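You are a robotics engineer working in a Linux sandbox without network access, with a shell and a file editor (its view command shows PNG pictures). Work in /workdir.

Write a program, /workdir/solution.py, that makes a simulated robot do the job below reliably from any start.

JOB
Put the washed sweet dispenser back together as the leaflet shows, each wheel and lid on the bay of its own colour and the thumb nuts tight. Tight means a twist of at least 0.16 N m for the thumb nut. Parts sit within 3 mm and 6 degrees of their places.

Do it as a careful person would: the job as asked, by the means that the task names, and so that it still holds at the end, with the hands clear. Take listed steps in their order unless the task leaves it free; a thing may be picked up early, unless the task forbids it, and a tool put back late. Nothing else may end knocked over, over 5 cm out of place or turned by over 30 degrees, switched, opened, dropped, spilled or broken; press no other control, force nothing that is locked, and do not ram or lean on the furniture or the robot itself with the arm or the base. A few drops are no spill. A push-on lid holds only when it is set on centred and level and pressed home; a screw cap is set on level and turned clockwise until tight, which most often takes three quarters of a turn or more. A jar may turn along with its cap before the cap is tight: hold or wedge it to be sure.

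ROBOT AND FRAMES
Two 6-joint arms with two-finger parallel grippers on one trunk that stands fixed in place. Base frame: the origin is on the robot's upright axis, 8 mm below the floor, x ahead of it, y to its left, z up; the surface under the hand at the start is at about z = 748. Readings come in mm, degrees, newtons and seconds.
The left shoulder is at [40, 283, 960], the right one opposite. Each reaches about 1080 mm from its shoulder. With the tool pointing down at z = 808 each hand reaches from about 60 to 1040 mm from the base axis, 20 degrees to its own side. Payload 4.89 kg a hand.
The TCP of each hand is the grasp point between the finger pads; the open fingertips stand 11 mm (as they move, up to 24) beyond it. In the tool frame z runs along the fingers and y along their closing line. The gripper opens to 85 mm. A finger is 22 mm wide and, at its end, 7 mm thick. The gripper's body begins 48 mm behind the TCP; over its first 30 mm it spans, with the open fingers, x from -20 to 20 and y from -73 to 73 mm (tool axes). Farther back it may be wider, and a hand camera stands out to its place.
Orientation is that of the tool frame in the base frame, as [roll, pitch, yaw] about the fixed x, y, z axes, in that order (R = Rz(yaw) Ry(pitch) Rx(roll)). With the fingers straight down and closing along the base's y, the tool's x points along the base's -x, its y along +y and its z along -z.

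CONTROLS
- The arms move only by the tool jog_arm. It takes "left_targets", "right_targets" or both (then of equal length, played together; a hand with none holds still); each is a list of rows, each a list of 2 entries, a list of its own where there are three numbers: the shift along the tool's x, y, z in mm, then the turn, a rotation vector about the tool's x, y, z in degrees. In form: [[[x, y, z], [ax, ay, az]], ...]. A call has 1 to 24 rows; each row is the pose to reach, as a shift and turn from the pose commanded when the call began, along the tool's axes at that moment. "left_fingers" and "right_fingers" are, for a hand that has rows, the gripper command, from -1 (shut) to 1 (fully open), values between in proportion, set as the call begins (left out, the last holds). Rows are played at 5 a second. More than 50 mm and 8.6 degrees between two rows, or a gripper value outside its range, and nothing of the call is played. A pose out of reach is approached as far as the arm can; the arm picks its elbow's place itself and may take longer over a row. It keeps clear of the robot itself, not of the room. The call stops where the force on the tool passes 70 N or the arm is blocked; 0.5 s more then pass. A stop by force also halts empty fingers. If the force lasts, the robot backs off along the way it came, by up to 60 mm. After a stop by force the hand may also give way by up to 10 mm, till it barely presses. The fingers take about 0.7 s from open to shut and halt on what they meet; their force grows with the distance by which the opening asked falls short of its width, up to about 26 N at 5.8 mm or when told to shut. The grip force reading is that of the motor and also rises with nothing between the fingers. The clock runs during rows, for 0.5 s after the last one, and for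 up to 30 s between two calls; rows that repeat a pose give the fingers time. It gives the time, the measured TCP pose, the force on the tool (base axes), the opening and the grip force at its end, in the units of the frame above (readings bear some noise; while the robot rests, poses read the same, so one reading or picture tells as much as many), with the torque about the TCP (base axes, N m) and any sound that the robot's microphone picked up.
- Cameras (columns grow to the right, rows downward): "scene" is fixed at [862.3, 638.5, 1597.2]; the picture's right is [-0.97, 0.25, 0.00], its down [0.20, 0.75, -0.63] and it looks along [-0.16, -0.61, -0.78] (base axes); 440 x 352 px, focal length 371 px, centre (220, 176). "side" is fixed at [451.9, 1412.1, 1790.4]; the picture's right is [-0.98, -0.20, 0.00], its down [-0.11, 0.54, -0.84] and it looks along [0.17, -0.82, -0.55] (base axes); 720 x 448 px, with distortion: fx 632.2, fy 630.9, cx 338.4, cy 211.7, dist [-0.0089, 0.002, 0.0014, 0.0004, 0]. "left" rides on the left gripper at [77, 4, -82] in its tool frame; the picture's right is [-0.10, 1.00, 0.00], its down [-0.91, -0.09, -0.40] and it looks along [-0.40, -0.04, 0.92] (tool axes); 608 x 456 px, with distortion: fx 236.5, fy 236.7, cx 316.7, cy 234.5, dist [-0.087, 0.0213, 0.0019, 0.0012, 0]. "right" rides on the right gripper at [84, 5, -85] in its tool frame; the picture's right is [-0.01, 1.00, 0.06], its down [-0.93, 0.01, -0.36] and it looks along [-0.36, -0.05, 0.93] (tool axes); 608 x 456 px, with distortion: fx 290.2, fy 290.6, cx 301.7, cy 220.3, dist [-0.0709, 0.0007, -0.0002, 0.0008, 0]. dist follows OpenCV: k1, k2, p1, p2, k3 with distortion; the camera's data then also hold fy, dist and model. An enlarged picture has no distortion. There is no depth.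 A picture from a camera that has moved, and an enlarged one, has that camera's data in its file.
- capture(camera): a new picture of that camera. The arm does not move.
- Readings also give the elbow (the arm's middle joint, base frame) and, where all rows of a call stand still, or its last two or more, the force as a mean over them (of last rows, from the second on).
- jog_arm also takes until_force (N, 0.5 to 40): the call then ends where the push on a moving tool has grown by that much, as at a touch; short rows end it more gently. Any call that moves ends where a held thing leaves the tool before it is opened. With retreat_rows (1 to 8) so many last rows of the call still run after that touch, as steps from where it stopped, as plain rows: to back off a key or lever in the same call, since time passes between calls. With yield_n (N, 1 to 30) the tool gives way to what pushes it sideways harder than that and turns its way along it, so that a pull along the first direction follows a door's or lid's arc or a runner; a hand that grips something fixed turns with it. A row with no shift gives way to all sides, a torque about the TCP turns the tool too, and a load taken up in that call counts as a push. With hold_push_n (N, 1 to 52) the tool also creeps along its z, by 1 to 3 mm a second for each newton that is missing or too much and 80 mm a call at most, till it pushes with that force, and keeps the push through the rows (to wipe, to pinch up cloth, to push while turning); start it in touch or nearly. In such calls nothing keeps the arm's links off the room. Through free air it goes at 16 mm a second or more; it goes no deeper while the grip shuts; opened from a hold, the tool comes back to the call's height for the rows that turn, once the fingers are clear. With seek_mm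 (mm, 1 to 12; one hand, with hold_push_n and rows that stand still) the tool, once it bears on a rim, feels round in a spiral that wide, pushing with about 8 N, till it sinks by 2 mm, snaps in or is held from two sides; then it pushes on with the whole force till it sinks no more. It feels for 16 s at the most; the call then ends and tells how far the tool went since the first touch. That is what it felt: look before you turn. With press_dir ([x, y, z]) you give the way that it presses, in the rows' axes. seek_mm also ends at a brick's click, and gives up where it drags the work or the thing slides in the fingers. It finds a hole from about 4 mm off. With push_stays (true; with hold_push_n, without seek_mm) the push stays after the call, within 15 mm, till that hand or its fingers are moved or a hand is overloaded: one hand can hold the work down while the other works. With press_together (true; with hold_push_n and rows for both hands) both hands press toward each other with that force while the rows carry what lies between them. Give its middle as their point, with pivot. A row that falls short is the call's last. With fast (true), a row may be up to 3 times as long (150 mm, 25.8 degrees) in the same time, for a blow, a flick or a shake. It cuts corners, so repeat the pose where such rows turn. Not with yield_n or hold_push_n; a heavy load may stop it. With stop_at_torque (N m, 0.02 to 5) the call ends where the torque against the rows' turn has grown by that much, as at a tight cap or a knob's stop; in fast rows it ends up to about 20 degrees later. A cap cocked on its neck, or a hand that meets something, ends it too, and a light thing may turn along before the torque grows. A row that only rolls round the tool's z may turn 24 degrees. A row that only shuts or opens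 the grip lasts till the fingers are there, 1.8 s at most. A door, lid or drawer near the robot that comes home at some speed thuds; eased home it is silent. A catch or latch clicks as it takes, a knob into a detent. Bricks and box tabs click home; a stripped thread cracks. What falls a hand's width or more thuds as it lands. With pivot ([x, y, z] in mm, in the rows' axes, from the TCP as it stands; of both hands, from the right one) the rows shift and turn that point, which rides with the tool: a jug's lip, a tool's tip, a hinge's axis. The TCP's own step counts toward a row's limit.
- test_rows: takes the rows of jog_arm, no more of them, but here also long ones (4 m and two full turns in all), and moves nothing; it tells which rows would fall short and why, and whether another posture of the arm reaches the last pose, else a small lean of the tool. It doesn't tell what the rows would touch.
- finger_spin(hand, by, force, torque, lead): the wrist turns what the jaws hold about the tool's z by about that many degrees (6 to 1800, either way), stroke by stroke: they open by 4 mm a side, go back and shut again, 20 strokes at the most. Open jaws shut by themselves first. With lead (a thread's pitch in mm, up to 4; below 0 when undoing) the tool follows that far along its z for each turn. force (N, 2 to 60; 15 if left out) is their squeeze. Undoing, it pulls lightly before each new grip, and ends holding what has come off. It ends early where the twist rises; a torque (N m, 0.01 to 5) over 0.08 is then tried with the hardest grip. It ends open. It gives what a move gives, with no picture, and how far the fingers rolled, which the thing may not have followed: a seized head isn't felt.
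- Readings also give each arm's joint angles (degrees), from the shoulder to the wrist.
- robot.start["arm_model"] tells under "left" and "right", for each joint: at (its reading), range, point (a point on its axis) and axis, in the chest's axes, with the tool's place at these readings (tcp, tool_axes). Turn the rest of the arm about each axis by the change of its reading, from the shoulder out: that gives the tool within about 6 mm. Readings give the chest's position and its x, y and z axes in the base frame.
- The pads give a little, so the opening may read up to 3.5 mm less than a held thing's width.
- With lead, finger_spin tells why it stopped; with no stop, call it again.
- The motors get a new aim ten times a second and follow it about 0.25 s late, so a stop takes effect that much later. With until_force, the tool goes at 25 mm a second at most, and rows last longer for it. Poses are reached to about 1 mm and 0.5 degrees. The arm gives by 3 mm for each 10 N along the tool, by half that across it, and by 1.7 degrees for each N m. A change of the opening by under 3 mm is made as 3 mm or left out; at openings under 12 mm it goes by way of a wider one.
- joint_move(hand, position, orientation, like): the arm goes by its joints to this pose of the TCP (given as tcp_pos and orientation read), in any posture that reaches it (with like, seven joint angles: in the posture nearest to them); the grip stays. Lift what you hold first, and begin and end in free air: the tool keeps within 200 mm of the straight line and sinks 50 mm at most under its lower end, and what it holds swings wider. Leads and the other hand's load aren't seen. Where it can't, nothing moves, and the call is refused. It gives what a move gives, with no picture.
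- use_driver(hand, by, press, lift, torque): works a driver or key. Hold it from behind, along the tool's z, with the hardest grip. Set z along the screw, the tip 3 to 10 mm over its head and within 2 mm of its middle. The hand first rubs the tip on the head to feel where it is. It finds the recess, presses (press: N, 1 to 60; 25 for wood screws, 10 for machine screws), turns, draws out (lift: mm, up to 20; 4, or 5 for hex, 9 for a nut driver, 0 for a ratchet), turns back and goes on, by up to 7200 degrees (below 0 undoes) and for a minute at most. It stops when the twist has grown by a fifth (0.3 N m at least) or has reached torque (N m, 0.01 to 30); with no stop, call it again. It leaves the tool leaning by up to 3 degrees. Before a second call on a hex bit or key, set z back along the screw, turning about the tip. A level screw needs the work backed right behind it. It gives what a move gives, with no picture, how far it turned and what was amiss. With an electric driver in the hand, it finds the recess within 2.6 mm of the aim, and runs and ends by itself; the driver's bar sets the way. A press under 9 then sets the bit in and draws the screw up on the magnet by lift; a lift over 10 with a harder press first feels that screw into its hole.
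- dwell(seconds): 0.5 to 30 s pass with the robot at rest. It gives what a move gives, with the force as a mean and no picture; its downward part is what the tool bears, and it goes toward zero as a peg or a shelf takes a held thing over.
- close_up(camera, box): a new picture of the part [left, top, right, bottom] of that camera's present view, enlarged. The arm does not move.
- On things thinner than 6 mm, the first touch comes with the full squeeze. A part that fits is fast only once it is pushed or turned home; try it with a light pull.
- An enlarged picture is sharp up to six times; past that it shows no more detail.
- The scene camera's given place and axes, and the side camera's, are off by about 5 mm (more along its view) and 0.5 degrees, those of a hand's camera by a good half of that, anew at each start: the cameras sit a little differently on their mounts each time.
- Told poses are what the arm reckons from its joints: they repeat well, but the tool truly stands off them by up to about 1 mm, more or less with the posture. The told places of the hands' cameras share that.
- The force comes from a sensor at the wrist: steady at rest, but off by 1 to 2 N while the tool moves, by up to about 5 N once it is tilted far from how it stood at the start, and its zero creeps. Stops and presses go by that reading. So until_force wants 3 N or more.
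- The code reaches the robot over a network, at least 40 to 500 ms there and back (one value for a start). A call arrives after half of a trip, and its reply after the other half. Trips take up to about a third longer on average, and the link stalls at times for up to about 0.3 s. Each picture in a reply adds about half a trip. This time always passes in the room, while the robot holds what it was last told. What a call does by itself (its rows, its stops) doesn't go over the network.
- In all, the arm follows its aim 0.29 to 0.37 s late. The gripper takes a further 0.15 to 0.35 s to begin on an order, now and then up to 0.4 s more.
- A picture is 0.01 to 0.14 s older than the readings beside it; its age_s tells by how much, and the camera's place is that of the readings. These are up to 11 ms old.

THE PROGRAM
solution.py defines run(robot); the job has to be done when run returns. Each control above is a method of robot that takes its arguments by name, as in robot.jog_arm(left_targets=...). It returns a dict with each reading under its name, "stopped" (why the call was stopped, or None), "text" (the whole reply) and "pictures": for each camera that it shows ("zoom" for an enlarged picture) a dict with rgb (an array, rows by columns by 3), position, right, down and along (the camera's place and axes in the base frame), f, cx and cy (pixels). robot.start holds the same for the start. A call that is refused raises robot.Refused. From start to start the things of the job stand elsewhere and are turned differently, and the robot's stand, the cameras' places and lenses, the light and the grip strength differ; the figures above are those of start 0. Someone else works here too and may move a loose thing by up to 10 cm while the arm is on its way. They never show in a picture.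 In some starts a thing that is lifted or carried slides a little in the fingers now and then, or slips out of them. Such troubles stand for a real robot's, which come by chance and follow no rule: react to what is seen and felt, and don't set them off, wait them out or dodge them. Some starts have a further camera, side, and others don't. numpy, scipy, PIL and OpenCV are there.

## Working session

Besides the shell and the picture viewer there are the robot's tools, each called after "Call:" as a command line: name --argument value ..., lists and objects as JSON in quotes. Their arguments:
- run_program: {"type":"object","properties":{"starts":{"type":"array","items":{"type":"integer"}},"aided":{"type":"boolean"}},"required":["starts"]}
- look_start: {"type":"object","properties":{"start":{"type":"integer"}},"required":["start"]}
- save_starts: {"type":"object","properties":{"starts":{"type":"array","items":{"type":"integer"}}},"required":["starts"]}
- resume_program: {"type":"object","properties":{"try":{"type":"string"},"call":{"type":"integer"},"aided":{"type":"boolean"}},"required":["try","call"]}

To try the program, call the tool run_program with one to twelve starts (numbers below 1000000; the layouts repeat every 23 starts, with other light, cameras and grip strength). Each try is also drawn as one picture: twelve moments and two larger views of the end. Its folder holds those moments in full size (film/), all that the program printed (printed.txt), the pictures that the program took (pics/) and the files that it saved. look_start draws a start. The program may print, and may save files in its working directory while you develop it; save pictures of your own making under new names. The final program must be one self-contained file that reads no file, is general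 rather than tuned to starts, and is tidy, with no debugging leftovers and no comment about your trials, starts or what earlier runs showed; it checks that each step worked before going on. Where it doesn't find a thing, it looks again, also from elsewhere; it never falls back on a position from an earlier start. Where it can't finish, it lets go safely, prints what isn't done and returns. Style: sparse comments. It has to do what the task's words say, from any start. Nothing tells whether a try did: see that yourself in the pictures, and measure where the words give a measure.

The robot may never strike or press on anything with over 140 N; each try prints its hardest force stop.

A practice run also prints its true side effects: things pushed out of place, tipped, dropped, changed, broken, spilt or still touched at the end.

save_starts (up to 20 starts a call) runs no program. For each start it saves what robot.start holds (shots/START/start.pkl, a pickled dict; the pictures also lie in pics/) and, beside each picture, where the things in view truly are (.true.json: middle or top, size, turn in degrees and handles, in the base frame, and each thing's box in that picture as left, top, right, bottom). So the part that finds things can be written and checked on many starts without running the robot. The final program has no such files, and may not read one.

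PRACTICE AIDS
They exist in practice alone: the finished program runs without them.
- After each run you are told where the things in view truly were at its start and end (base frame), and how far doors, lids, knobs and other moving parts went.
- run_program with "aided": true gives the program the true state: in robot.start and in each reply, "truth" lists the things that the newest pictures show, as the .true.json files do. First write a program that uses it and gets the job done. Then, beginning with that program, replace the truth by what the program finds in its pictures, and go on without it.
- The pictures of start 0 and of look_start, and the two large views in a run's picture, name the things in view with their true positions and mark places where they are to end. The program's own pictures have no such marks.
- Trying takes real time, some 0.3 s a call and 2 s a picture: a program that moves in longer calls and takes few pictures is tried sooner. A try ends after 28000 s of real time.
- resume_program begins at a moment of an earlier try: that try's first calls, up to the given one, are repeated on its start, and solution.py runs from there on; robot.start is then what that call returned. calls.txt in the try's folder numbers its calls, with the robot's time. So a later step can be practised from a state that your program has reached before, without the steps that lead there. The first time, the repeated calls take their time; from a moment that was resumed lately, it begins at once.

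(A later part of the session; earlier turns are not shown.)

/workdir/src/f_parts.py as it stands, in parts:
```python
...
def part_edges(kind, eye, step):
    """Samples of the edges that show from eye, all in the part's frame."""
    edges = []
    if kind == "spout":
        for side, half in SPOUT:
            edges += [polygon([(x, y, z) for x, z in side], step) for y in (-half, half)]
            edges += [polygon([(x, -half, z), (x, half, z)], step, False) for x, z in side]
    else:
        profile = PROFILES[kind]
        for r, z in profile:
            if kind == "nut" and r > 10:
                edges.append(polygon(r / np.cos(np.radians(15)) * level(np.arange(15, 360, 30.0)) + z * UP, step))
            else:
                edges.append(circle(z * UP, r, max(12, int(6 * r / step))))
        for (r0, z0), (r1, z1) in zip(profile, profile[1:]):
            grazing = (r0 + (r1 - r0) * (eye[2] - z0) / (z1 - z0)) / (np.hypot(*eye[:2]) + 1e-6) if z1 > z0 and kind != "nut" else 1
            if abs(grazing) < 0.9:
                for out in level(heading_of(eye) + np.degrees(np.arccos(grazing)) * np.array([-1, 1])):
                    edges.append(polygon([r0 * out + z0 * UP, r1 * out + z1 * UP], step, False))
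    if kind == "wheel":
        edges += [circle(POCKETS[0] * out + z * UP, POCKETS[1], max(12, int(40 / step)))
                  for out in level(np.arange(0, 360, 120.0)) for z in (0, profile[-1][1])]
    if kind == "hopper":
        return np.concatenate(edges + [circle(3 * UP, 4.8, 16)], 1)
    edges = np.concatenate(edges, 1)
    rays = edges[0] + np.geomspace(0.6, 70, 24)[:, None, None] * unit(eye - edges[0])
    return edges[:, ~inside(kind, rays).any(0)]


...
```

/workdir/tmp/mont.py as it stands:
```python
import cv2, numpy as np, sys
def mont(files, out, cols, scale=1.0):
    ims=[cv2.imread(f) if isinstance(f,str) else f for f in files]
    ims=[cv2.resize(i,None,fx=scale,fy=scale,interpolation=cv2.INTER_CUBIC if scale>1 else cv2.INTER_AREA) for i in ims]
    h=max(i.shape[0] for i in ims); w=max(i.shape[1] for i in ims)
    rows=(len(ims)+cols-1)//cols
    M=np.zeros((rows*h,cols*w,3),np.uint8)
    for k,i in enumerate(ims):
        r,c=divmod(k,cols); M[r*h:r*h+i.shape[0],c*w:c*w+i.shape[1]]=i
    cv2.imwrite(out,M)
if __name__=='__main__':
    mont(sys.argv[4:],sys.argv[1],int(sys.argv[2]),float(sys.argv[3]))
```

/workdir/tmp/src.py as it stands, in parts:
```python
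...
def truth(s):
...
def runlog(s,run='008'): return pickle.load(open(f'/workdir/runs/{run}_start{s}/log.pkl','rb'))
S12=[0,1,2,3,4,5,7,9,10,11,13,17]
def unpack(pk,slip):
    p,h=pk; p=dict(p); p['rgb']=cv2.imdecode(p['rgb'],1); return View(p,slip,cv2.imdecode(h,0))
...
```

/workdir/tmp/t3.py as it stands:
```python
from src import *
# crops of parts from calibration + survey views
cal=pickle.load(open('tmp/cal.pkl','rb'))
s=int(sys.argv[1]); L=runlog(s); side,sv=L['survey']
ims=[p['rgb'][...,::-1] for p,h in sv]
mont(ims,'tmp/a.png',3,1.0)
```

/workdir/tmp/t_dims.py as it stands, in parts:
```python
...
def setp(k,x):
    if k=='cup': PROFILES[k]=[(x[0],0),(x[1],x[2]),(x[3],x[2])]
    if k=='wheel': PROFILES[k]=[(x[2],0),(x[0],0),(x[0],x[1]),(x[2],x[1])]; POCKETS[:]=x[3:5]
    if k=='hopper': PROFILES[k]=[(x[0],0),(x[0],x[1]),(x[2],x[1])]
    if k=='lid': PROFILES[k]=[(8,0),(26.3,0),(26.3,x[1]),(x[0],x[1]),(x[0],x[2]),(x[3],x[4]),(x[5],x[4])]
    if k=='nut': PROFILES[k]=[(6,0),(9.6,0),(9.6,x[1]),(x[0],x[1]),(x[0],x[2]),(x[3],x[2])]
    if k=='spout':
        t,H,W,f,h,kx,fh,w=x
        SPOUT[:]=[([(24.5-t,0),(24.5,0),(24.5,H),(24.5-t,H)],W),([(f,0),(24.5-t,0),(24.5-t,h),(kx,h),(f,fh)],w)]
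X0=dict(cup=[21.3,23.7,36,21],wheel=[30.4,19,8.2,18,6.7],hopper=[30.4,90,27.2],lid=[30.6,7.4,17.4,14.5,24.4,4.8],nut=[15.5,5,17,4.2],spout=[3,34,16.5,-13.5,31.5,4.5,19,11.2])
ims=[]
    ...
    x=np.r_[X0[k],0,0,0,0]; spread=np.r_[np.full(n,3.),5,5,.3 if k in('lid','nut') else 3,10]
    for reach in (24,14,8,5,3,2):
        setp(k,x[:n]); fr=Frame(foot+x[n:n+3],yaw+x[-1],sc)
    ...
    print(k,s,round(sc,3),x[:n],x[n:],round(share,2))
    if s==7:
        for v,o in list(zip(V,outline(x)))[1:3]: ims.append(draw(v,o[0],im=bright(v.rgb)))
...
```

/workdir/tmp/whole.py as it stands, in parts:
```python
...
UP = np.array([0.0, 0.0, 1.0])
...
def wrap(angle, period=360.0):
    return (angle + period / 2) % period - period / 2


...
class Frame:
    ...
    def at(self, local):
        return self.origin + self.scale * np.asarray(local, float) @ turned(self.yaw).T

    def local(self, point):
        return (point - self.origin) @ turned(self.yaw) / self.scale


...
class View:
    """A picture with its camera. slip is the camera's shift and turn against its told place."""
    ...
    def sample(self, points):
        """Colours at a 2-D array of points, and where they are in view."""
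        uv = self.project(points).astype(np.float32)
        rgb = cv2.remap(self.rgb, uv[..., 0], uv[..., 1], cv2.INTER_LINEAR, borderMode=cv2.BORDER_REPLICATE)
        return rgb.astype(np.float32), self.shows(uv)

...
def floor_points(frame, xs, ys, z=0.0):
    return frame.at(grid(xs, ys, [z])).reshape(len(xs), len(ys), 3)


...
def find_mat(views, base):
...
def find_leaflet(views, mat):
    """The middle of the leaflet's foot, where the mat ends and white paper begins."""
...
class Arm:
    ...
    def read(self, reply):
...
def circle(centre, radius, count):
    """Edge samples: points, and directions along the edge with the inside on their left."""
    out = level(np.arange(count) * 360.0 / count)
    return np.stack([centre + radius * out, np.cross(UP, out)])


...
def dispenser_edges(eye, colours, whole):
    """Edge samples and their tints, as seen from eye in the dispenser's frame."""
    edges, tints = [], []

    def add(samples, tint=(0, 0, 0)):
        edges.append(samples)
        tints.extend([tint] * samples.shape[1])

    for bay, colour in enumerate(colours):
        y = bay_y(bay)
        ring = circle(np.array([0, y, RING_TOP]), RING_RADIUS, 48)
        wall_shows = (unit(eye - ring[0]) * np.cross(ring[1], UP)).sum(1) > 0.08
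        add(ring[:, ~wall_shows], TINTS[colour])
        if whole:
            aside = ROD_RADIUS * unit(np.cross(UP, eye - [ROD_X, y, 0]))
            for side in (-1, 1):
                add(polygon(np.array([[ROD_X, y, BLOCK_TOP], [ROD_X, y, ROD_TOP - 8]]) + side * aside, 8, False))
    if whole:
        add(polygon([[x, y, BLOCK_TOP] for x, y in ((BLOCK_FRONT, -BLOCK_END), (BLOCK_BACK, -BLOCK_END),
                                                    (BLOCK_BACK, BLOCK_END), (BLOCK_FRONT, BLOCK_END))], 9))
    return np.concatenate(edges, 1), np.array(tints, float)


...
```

View /workdir/tmp/b.png

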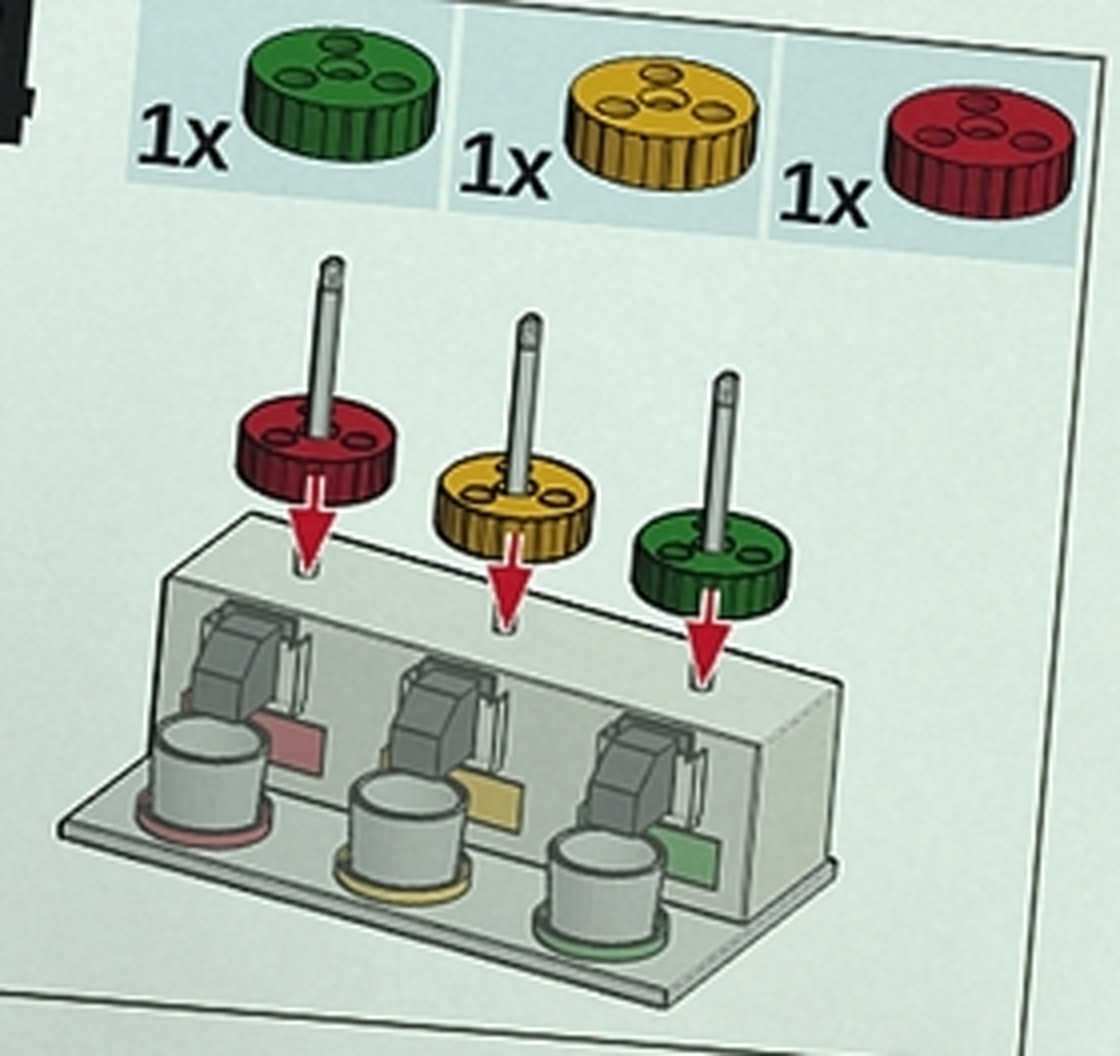

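View /workdir/tmp/a.png

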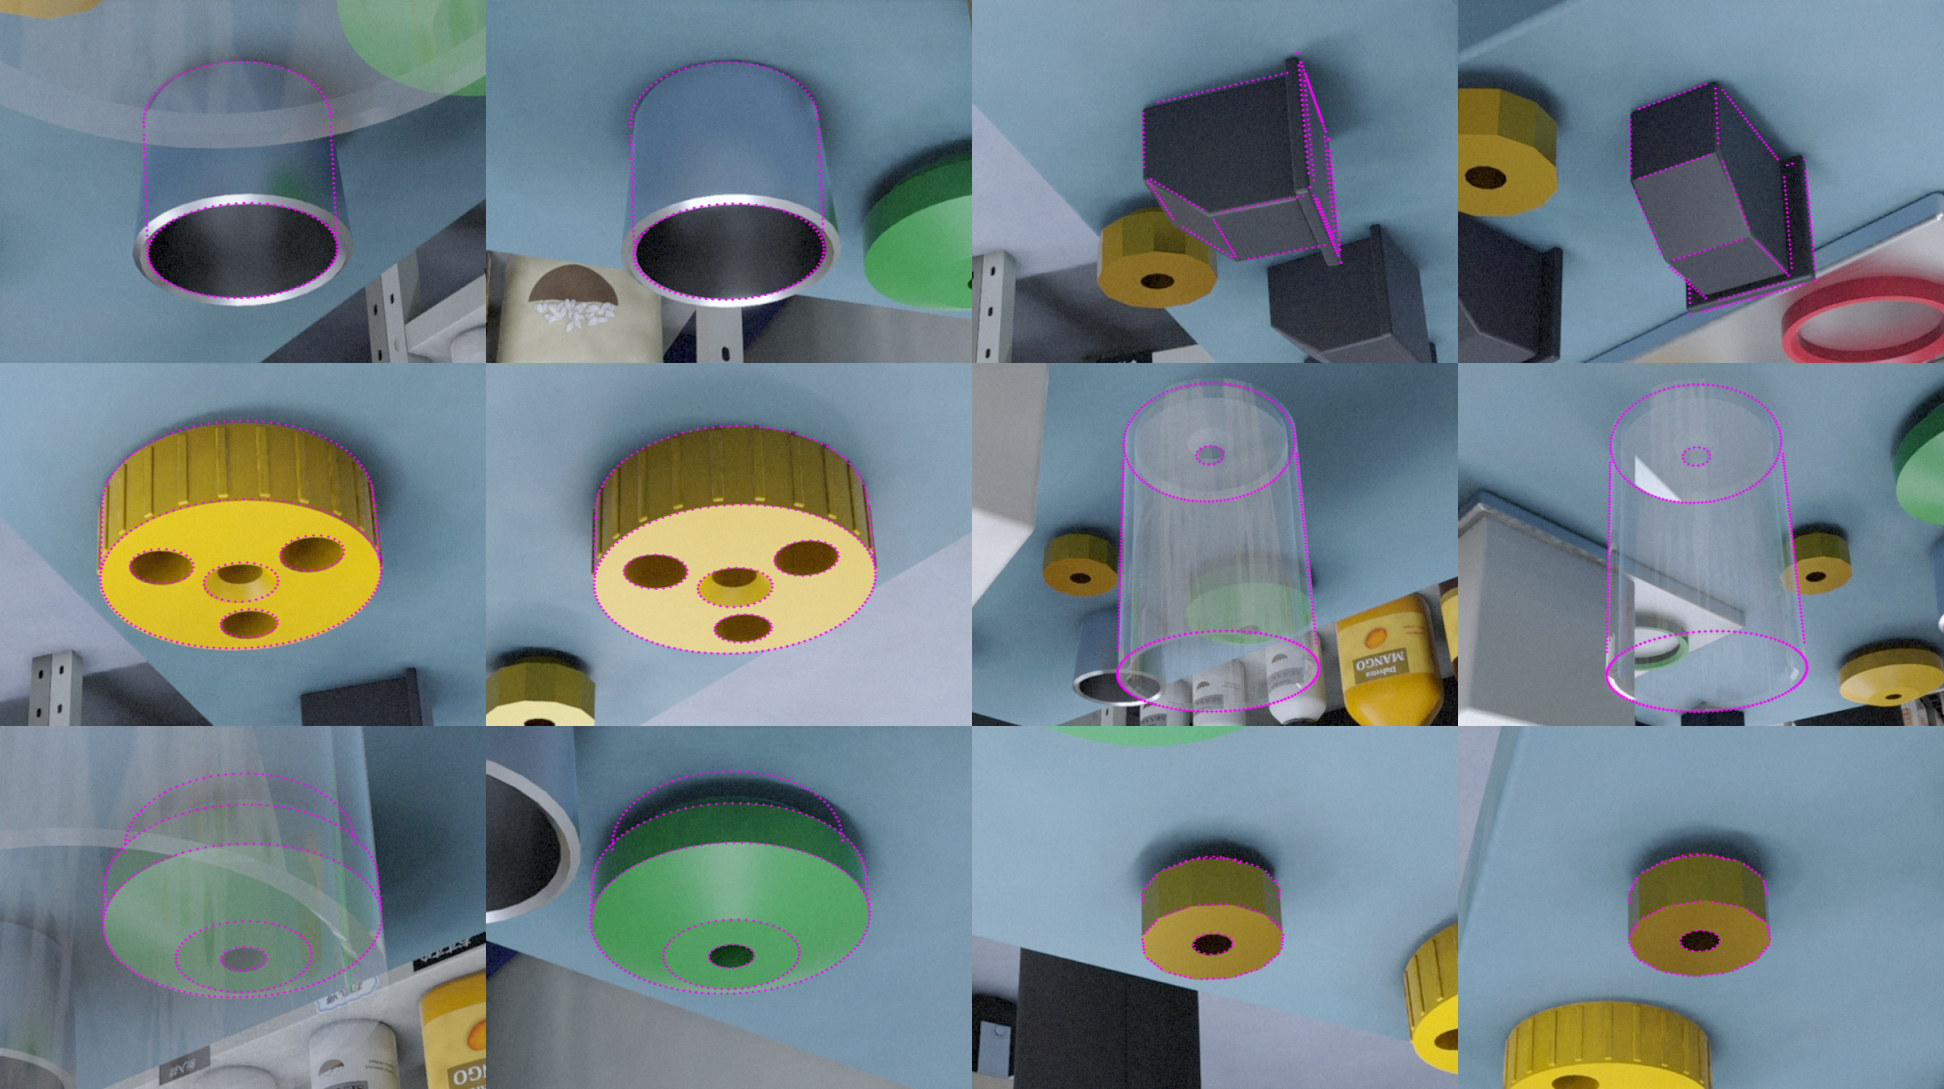

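```bash
cd /workdir && python3 - <<'E'
p='/workdir/src/f_parts.py'; t=open(p).read()
t=t.replace("return np.concatenate(edges + [circle(3 * UP, 4.8, 16)], 1)","return np.concatenate(edges, 1)")
open(p,'w').write(t)
p='/workdir/tmp/t_dims.py'; t=open(p).read()
t=t.replace("PROFILES[k]=[(x[0],0),(x[0],x[1]),(x[2],x[1])]","PROFILES[k]=[(x[3],0),(x[0],x[6]),(x[0],x[1]),(x[2],x[1]),(x[7],x[4]),(x[5],x[8])]")
t=t.replace("hopper=[30.4,90,27.2]","hopper=[30.3,90.3,27.2,8.5,1,5,1.5,26.3,6]").replace("cup=[21.3,23.7,36,21]","cup=[20.8,23.7,36,20.6]")
t=t.replace("for reach in (24,14,8,5,3,2):","for it,reach in enumerate((12,8,5,5,4,3,2)):\n        spread[:n]=1e-3 if it<3 else 3")
t=t.replace("if s==7:","if True:").replace("[1:3]","[:3:2]")
open(p,'w').write(t)
E
python3 tmp/t_dims.py cup hopper
```

```text
cup 3 0.963 [21.04 23.85 35.08 20.63] [-0.24 -1.19  1.62  5.2 ] 0.61
cup 7 1.013 [21.08 23.84 35.01 20.51] [-0.19  0.5   2.32 -3.15] 0.58
cup 10 0.925 [21.22 23.83 34.88 20.79] [-0.49  0.04  1.47  2.79] 0.4
hopper 3 0.963 [30.23 90.48 28.04  8.17 -0.05  4.99  1.71 26.78  5.28] [ 0.48 -0.9   0.34  0.04] 0.62
hopper 7 1.013 [30.2  90.29 27.98  8.12  0.01  5.    0.13 26.74  5.39] [-0.57 -0.06  1.17  1.39] 0.61
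hopper 10 0.925 [31.01 89.85 28.34  8.6   0.53  5.05  0.69 27.76  4.73] [ -0.5   -0.05   1.32 -37.12] 0.17
```

View /workdir/tmp/a.png

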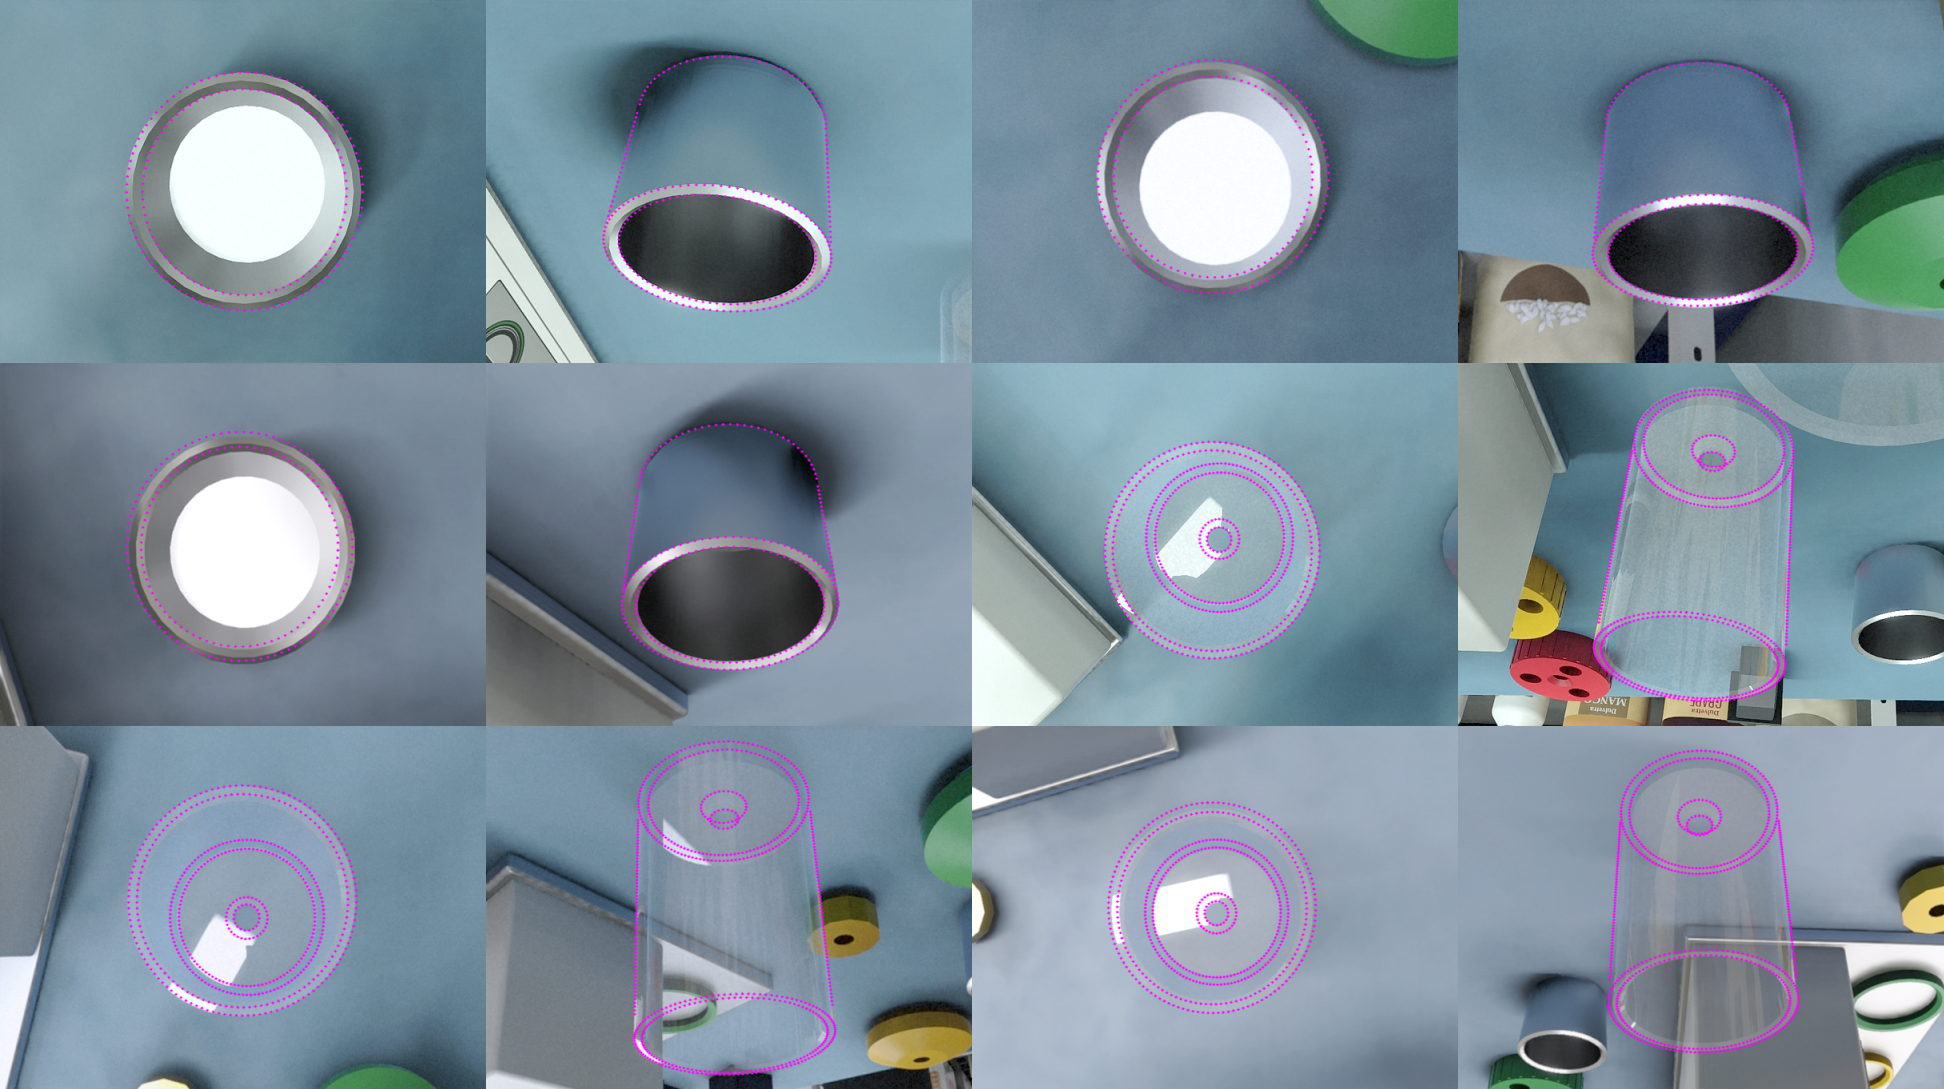

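```bash
cd /workdir && python3 tmp/t3.py 10
```

```text
(no output)
```

View /workdir/tmp/a.png

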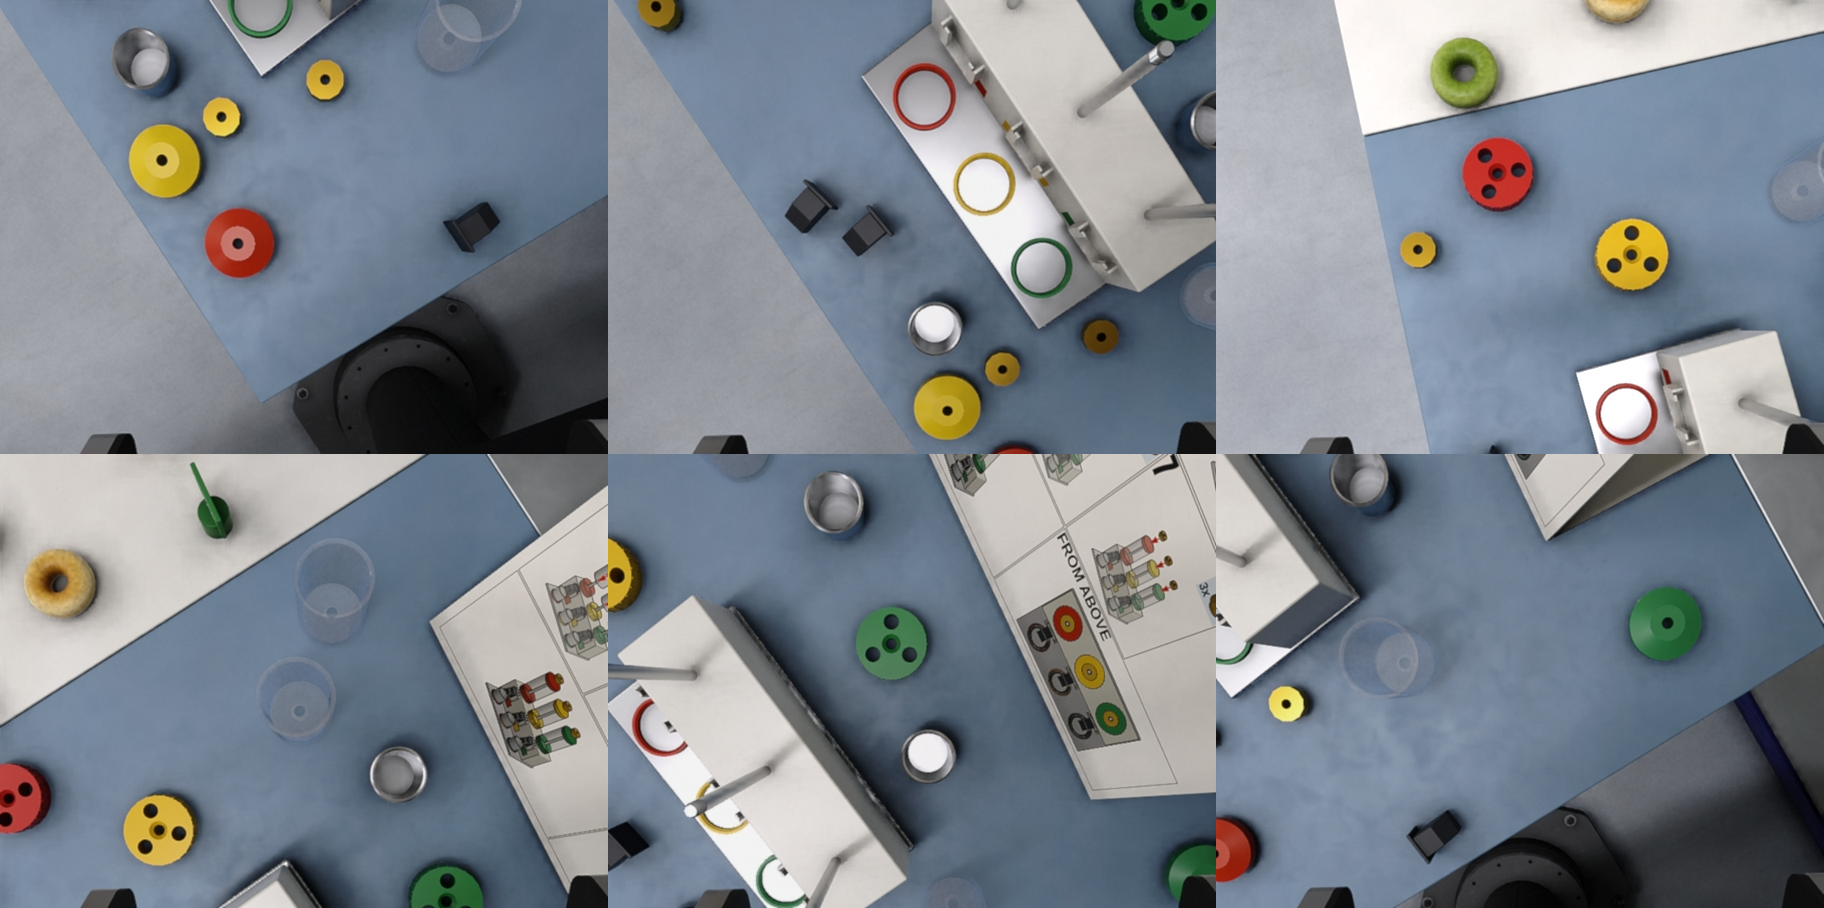

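```bash
cd /workdir
cat > tmp/t_room2.py <<'E'
from src import *
cal=pickle.load(open('tmp/cal.pkl','rb')); ims=[]; out={}
for s in S12:
    L=runlog(s); side,sv=L['survey']; base=Frame(*cal[s,side][0]); V=[View(p,cal[s,side][1],h) for p,h in sv]
    C=[View(p,cal[s,sd][1],h) for sd in ('left','right') for p,h in L[sd]['cal']]
    t=time.time(); mat=find_mat(V,base); lf=find_leaflet(V+C,mat); T=truth(s); P=mat.local(np.array([p.foot for p in T]))
    m0,l0=[Frame(*f) for f in L['room'][1:]]
    print(s,round(time.time()-t,1),'mat moved',mat.local(m0.origin).round()[:2],round(wrap(m0.yaw-mat.yaw)),'leaf moved',lf.local(l0.origin).round()[:2],round(wrap(l0.yaw-lf.yaw)),'parts',P.min(0).round()[:2],P.max(0).round()[:2],'base',mat.local(base.origin).round()[:2],round(base.yaw-mat.yaw),'leaf',mat.local(lf.origin).round()[:2],round(lf.yaw-mat.yaw))
    out[s]=[(f.origin,f.yaw,f.scale) for f in (base,mat,lf)]
    xs,ys=np.arange(420,-380,-2.),np.arange(600,-420,-2.); pts=floor_points(mat,xs,ys); acc=0; n=1e-9
    for v in V:
        rgb,seen=v.sample(pts); w=seen*np.exp(-np.linalg.norm(pts-v.origin,axis=-1)/8+58)[...]; acc=acc+rgb*w[...,None]; n=n+w[...,None]
    im=(acc/n)[...,::-1].astype('u1').copy()
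    def poly(Q,c): Q=mat.local(Q); cv2.polylines(im,[np.c_[(600-Q[:,1])/2,(420-Q[:,0])/2].round().astype('i4')],True,c,1)
    poly(mat.at([[-300,-360,0],[300,-360,0],[300,360,0],[-300,360,0]]),(0,0,255)); poly(lf.at([[0,-200,0],[0,200,0],[120,200,256],[120,-200,256]]),(255,0,255))
    ims.append(im)
pickle.dump(out,open('tmp/rooms2.pkl','wb'))
mont(ims,'tmp/a.png',4,.95)
E
python3 tmp/t_room2.py
```

```text
0 0.6 mat moved [ 2. -8.] -2 leaf moved [0. 2.] 0 parts [-245. -270.] [101. 306.] base [-114.   -4.] 0 leaf [209.  -1.] -8
1 0.6 mat moved [  4. -41.] 0 leaf moved [ -0. -14.] 0 parts [-266. -272.] [ 80. 316.] base [-114.    2.] 0 leaf [144. -31.] -6
2 0.5 mat moved [ 2. -3.] -1 leaf moved [-3. -7.] 0 parts [-252. -289.] [ 91. 330.] base [-121.   -5.] -5 leaf [183.   6.] 8
3 0.6 mat moved [-12.  -4.] 1 leaf moved [-8.  4.] 1 parts [-264. -298.] [119. 284.] base [-114.    4.] -4 leaf [187. -21.] 0
4 0.6 mat moved [-4. -1.] 0 leaf moved [-3. -6.] 0 parts [-256. -333.] [102. 304.] base [-105.   -9.] 19 leaf [182.  58.] -6
5 0.5 mat moved [ -8. -12.] 0 leaf moved [-15. -39.] -1 parts [-259. -290.] [209. 266.] base [-121.  -10.] -3 leaf [170. -47.] -7
7 0.6 mat moved [-17.   5.] 0 leaf moved [-15.  46.] 0 parts [-250. -294.] [146. 332.] base [-126.  -17.] 14 leaf [164. -33.] -2
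9 0.6 mat moved [ 1. -0.] 0 leaf moved [5. 1.] 0 parts [-259. -320.] [102. 368.] base [-114.   -4.] 6 leaf [181. -55.] 9
10 0.5 mat moved [-6. -1.] 0 leaf moved [-2.  2.] 0 parts [-269. -318.] [186. 301.] base [-126.    1.] 3 leaf [166.  34.] -6
11 0.5 mat moved [ 4. -9.] -1 leaf moved [-14.   5.] 2 parts [-268. -301.] [179. 299.] base [-108.   22.] -23 leaf [179.  50.] -9
13 0.5 mat moved [-2.  1.] 0 leaf moved [ -9. -24.] 0 parts [-254. -292.] [179. 335.] base [-114.    2.] 0 leaf [184. -11.] 3
17 0.6 mat moved [1. 5.] 0 leaf moved [   1. -177.] 0 parts [-256. -321.] [182. 335.] base [-108.   -7.] 5 leaf [178. 170.] 0
```

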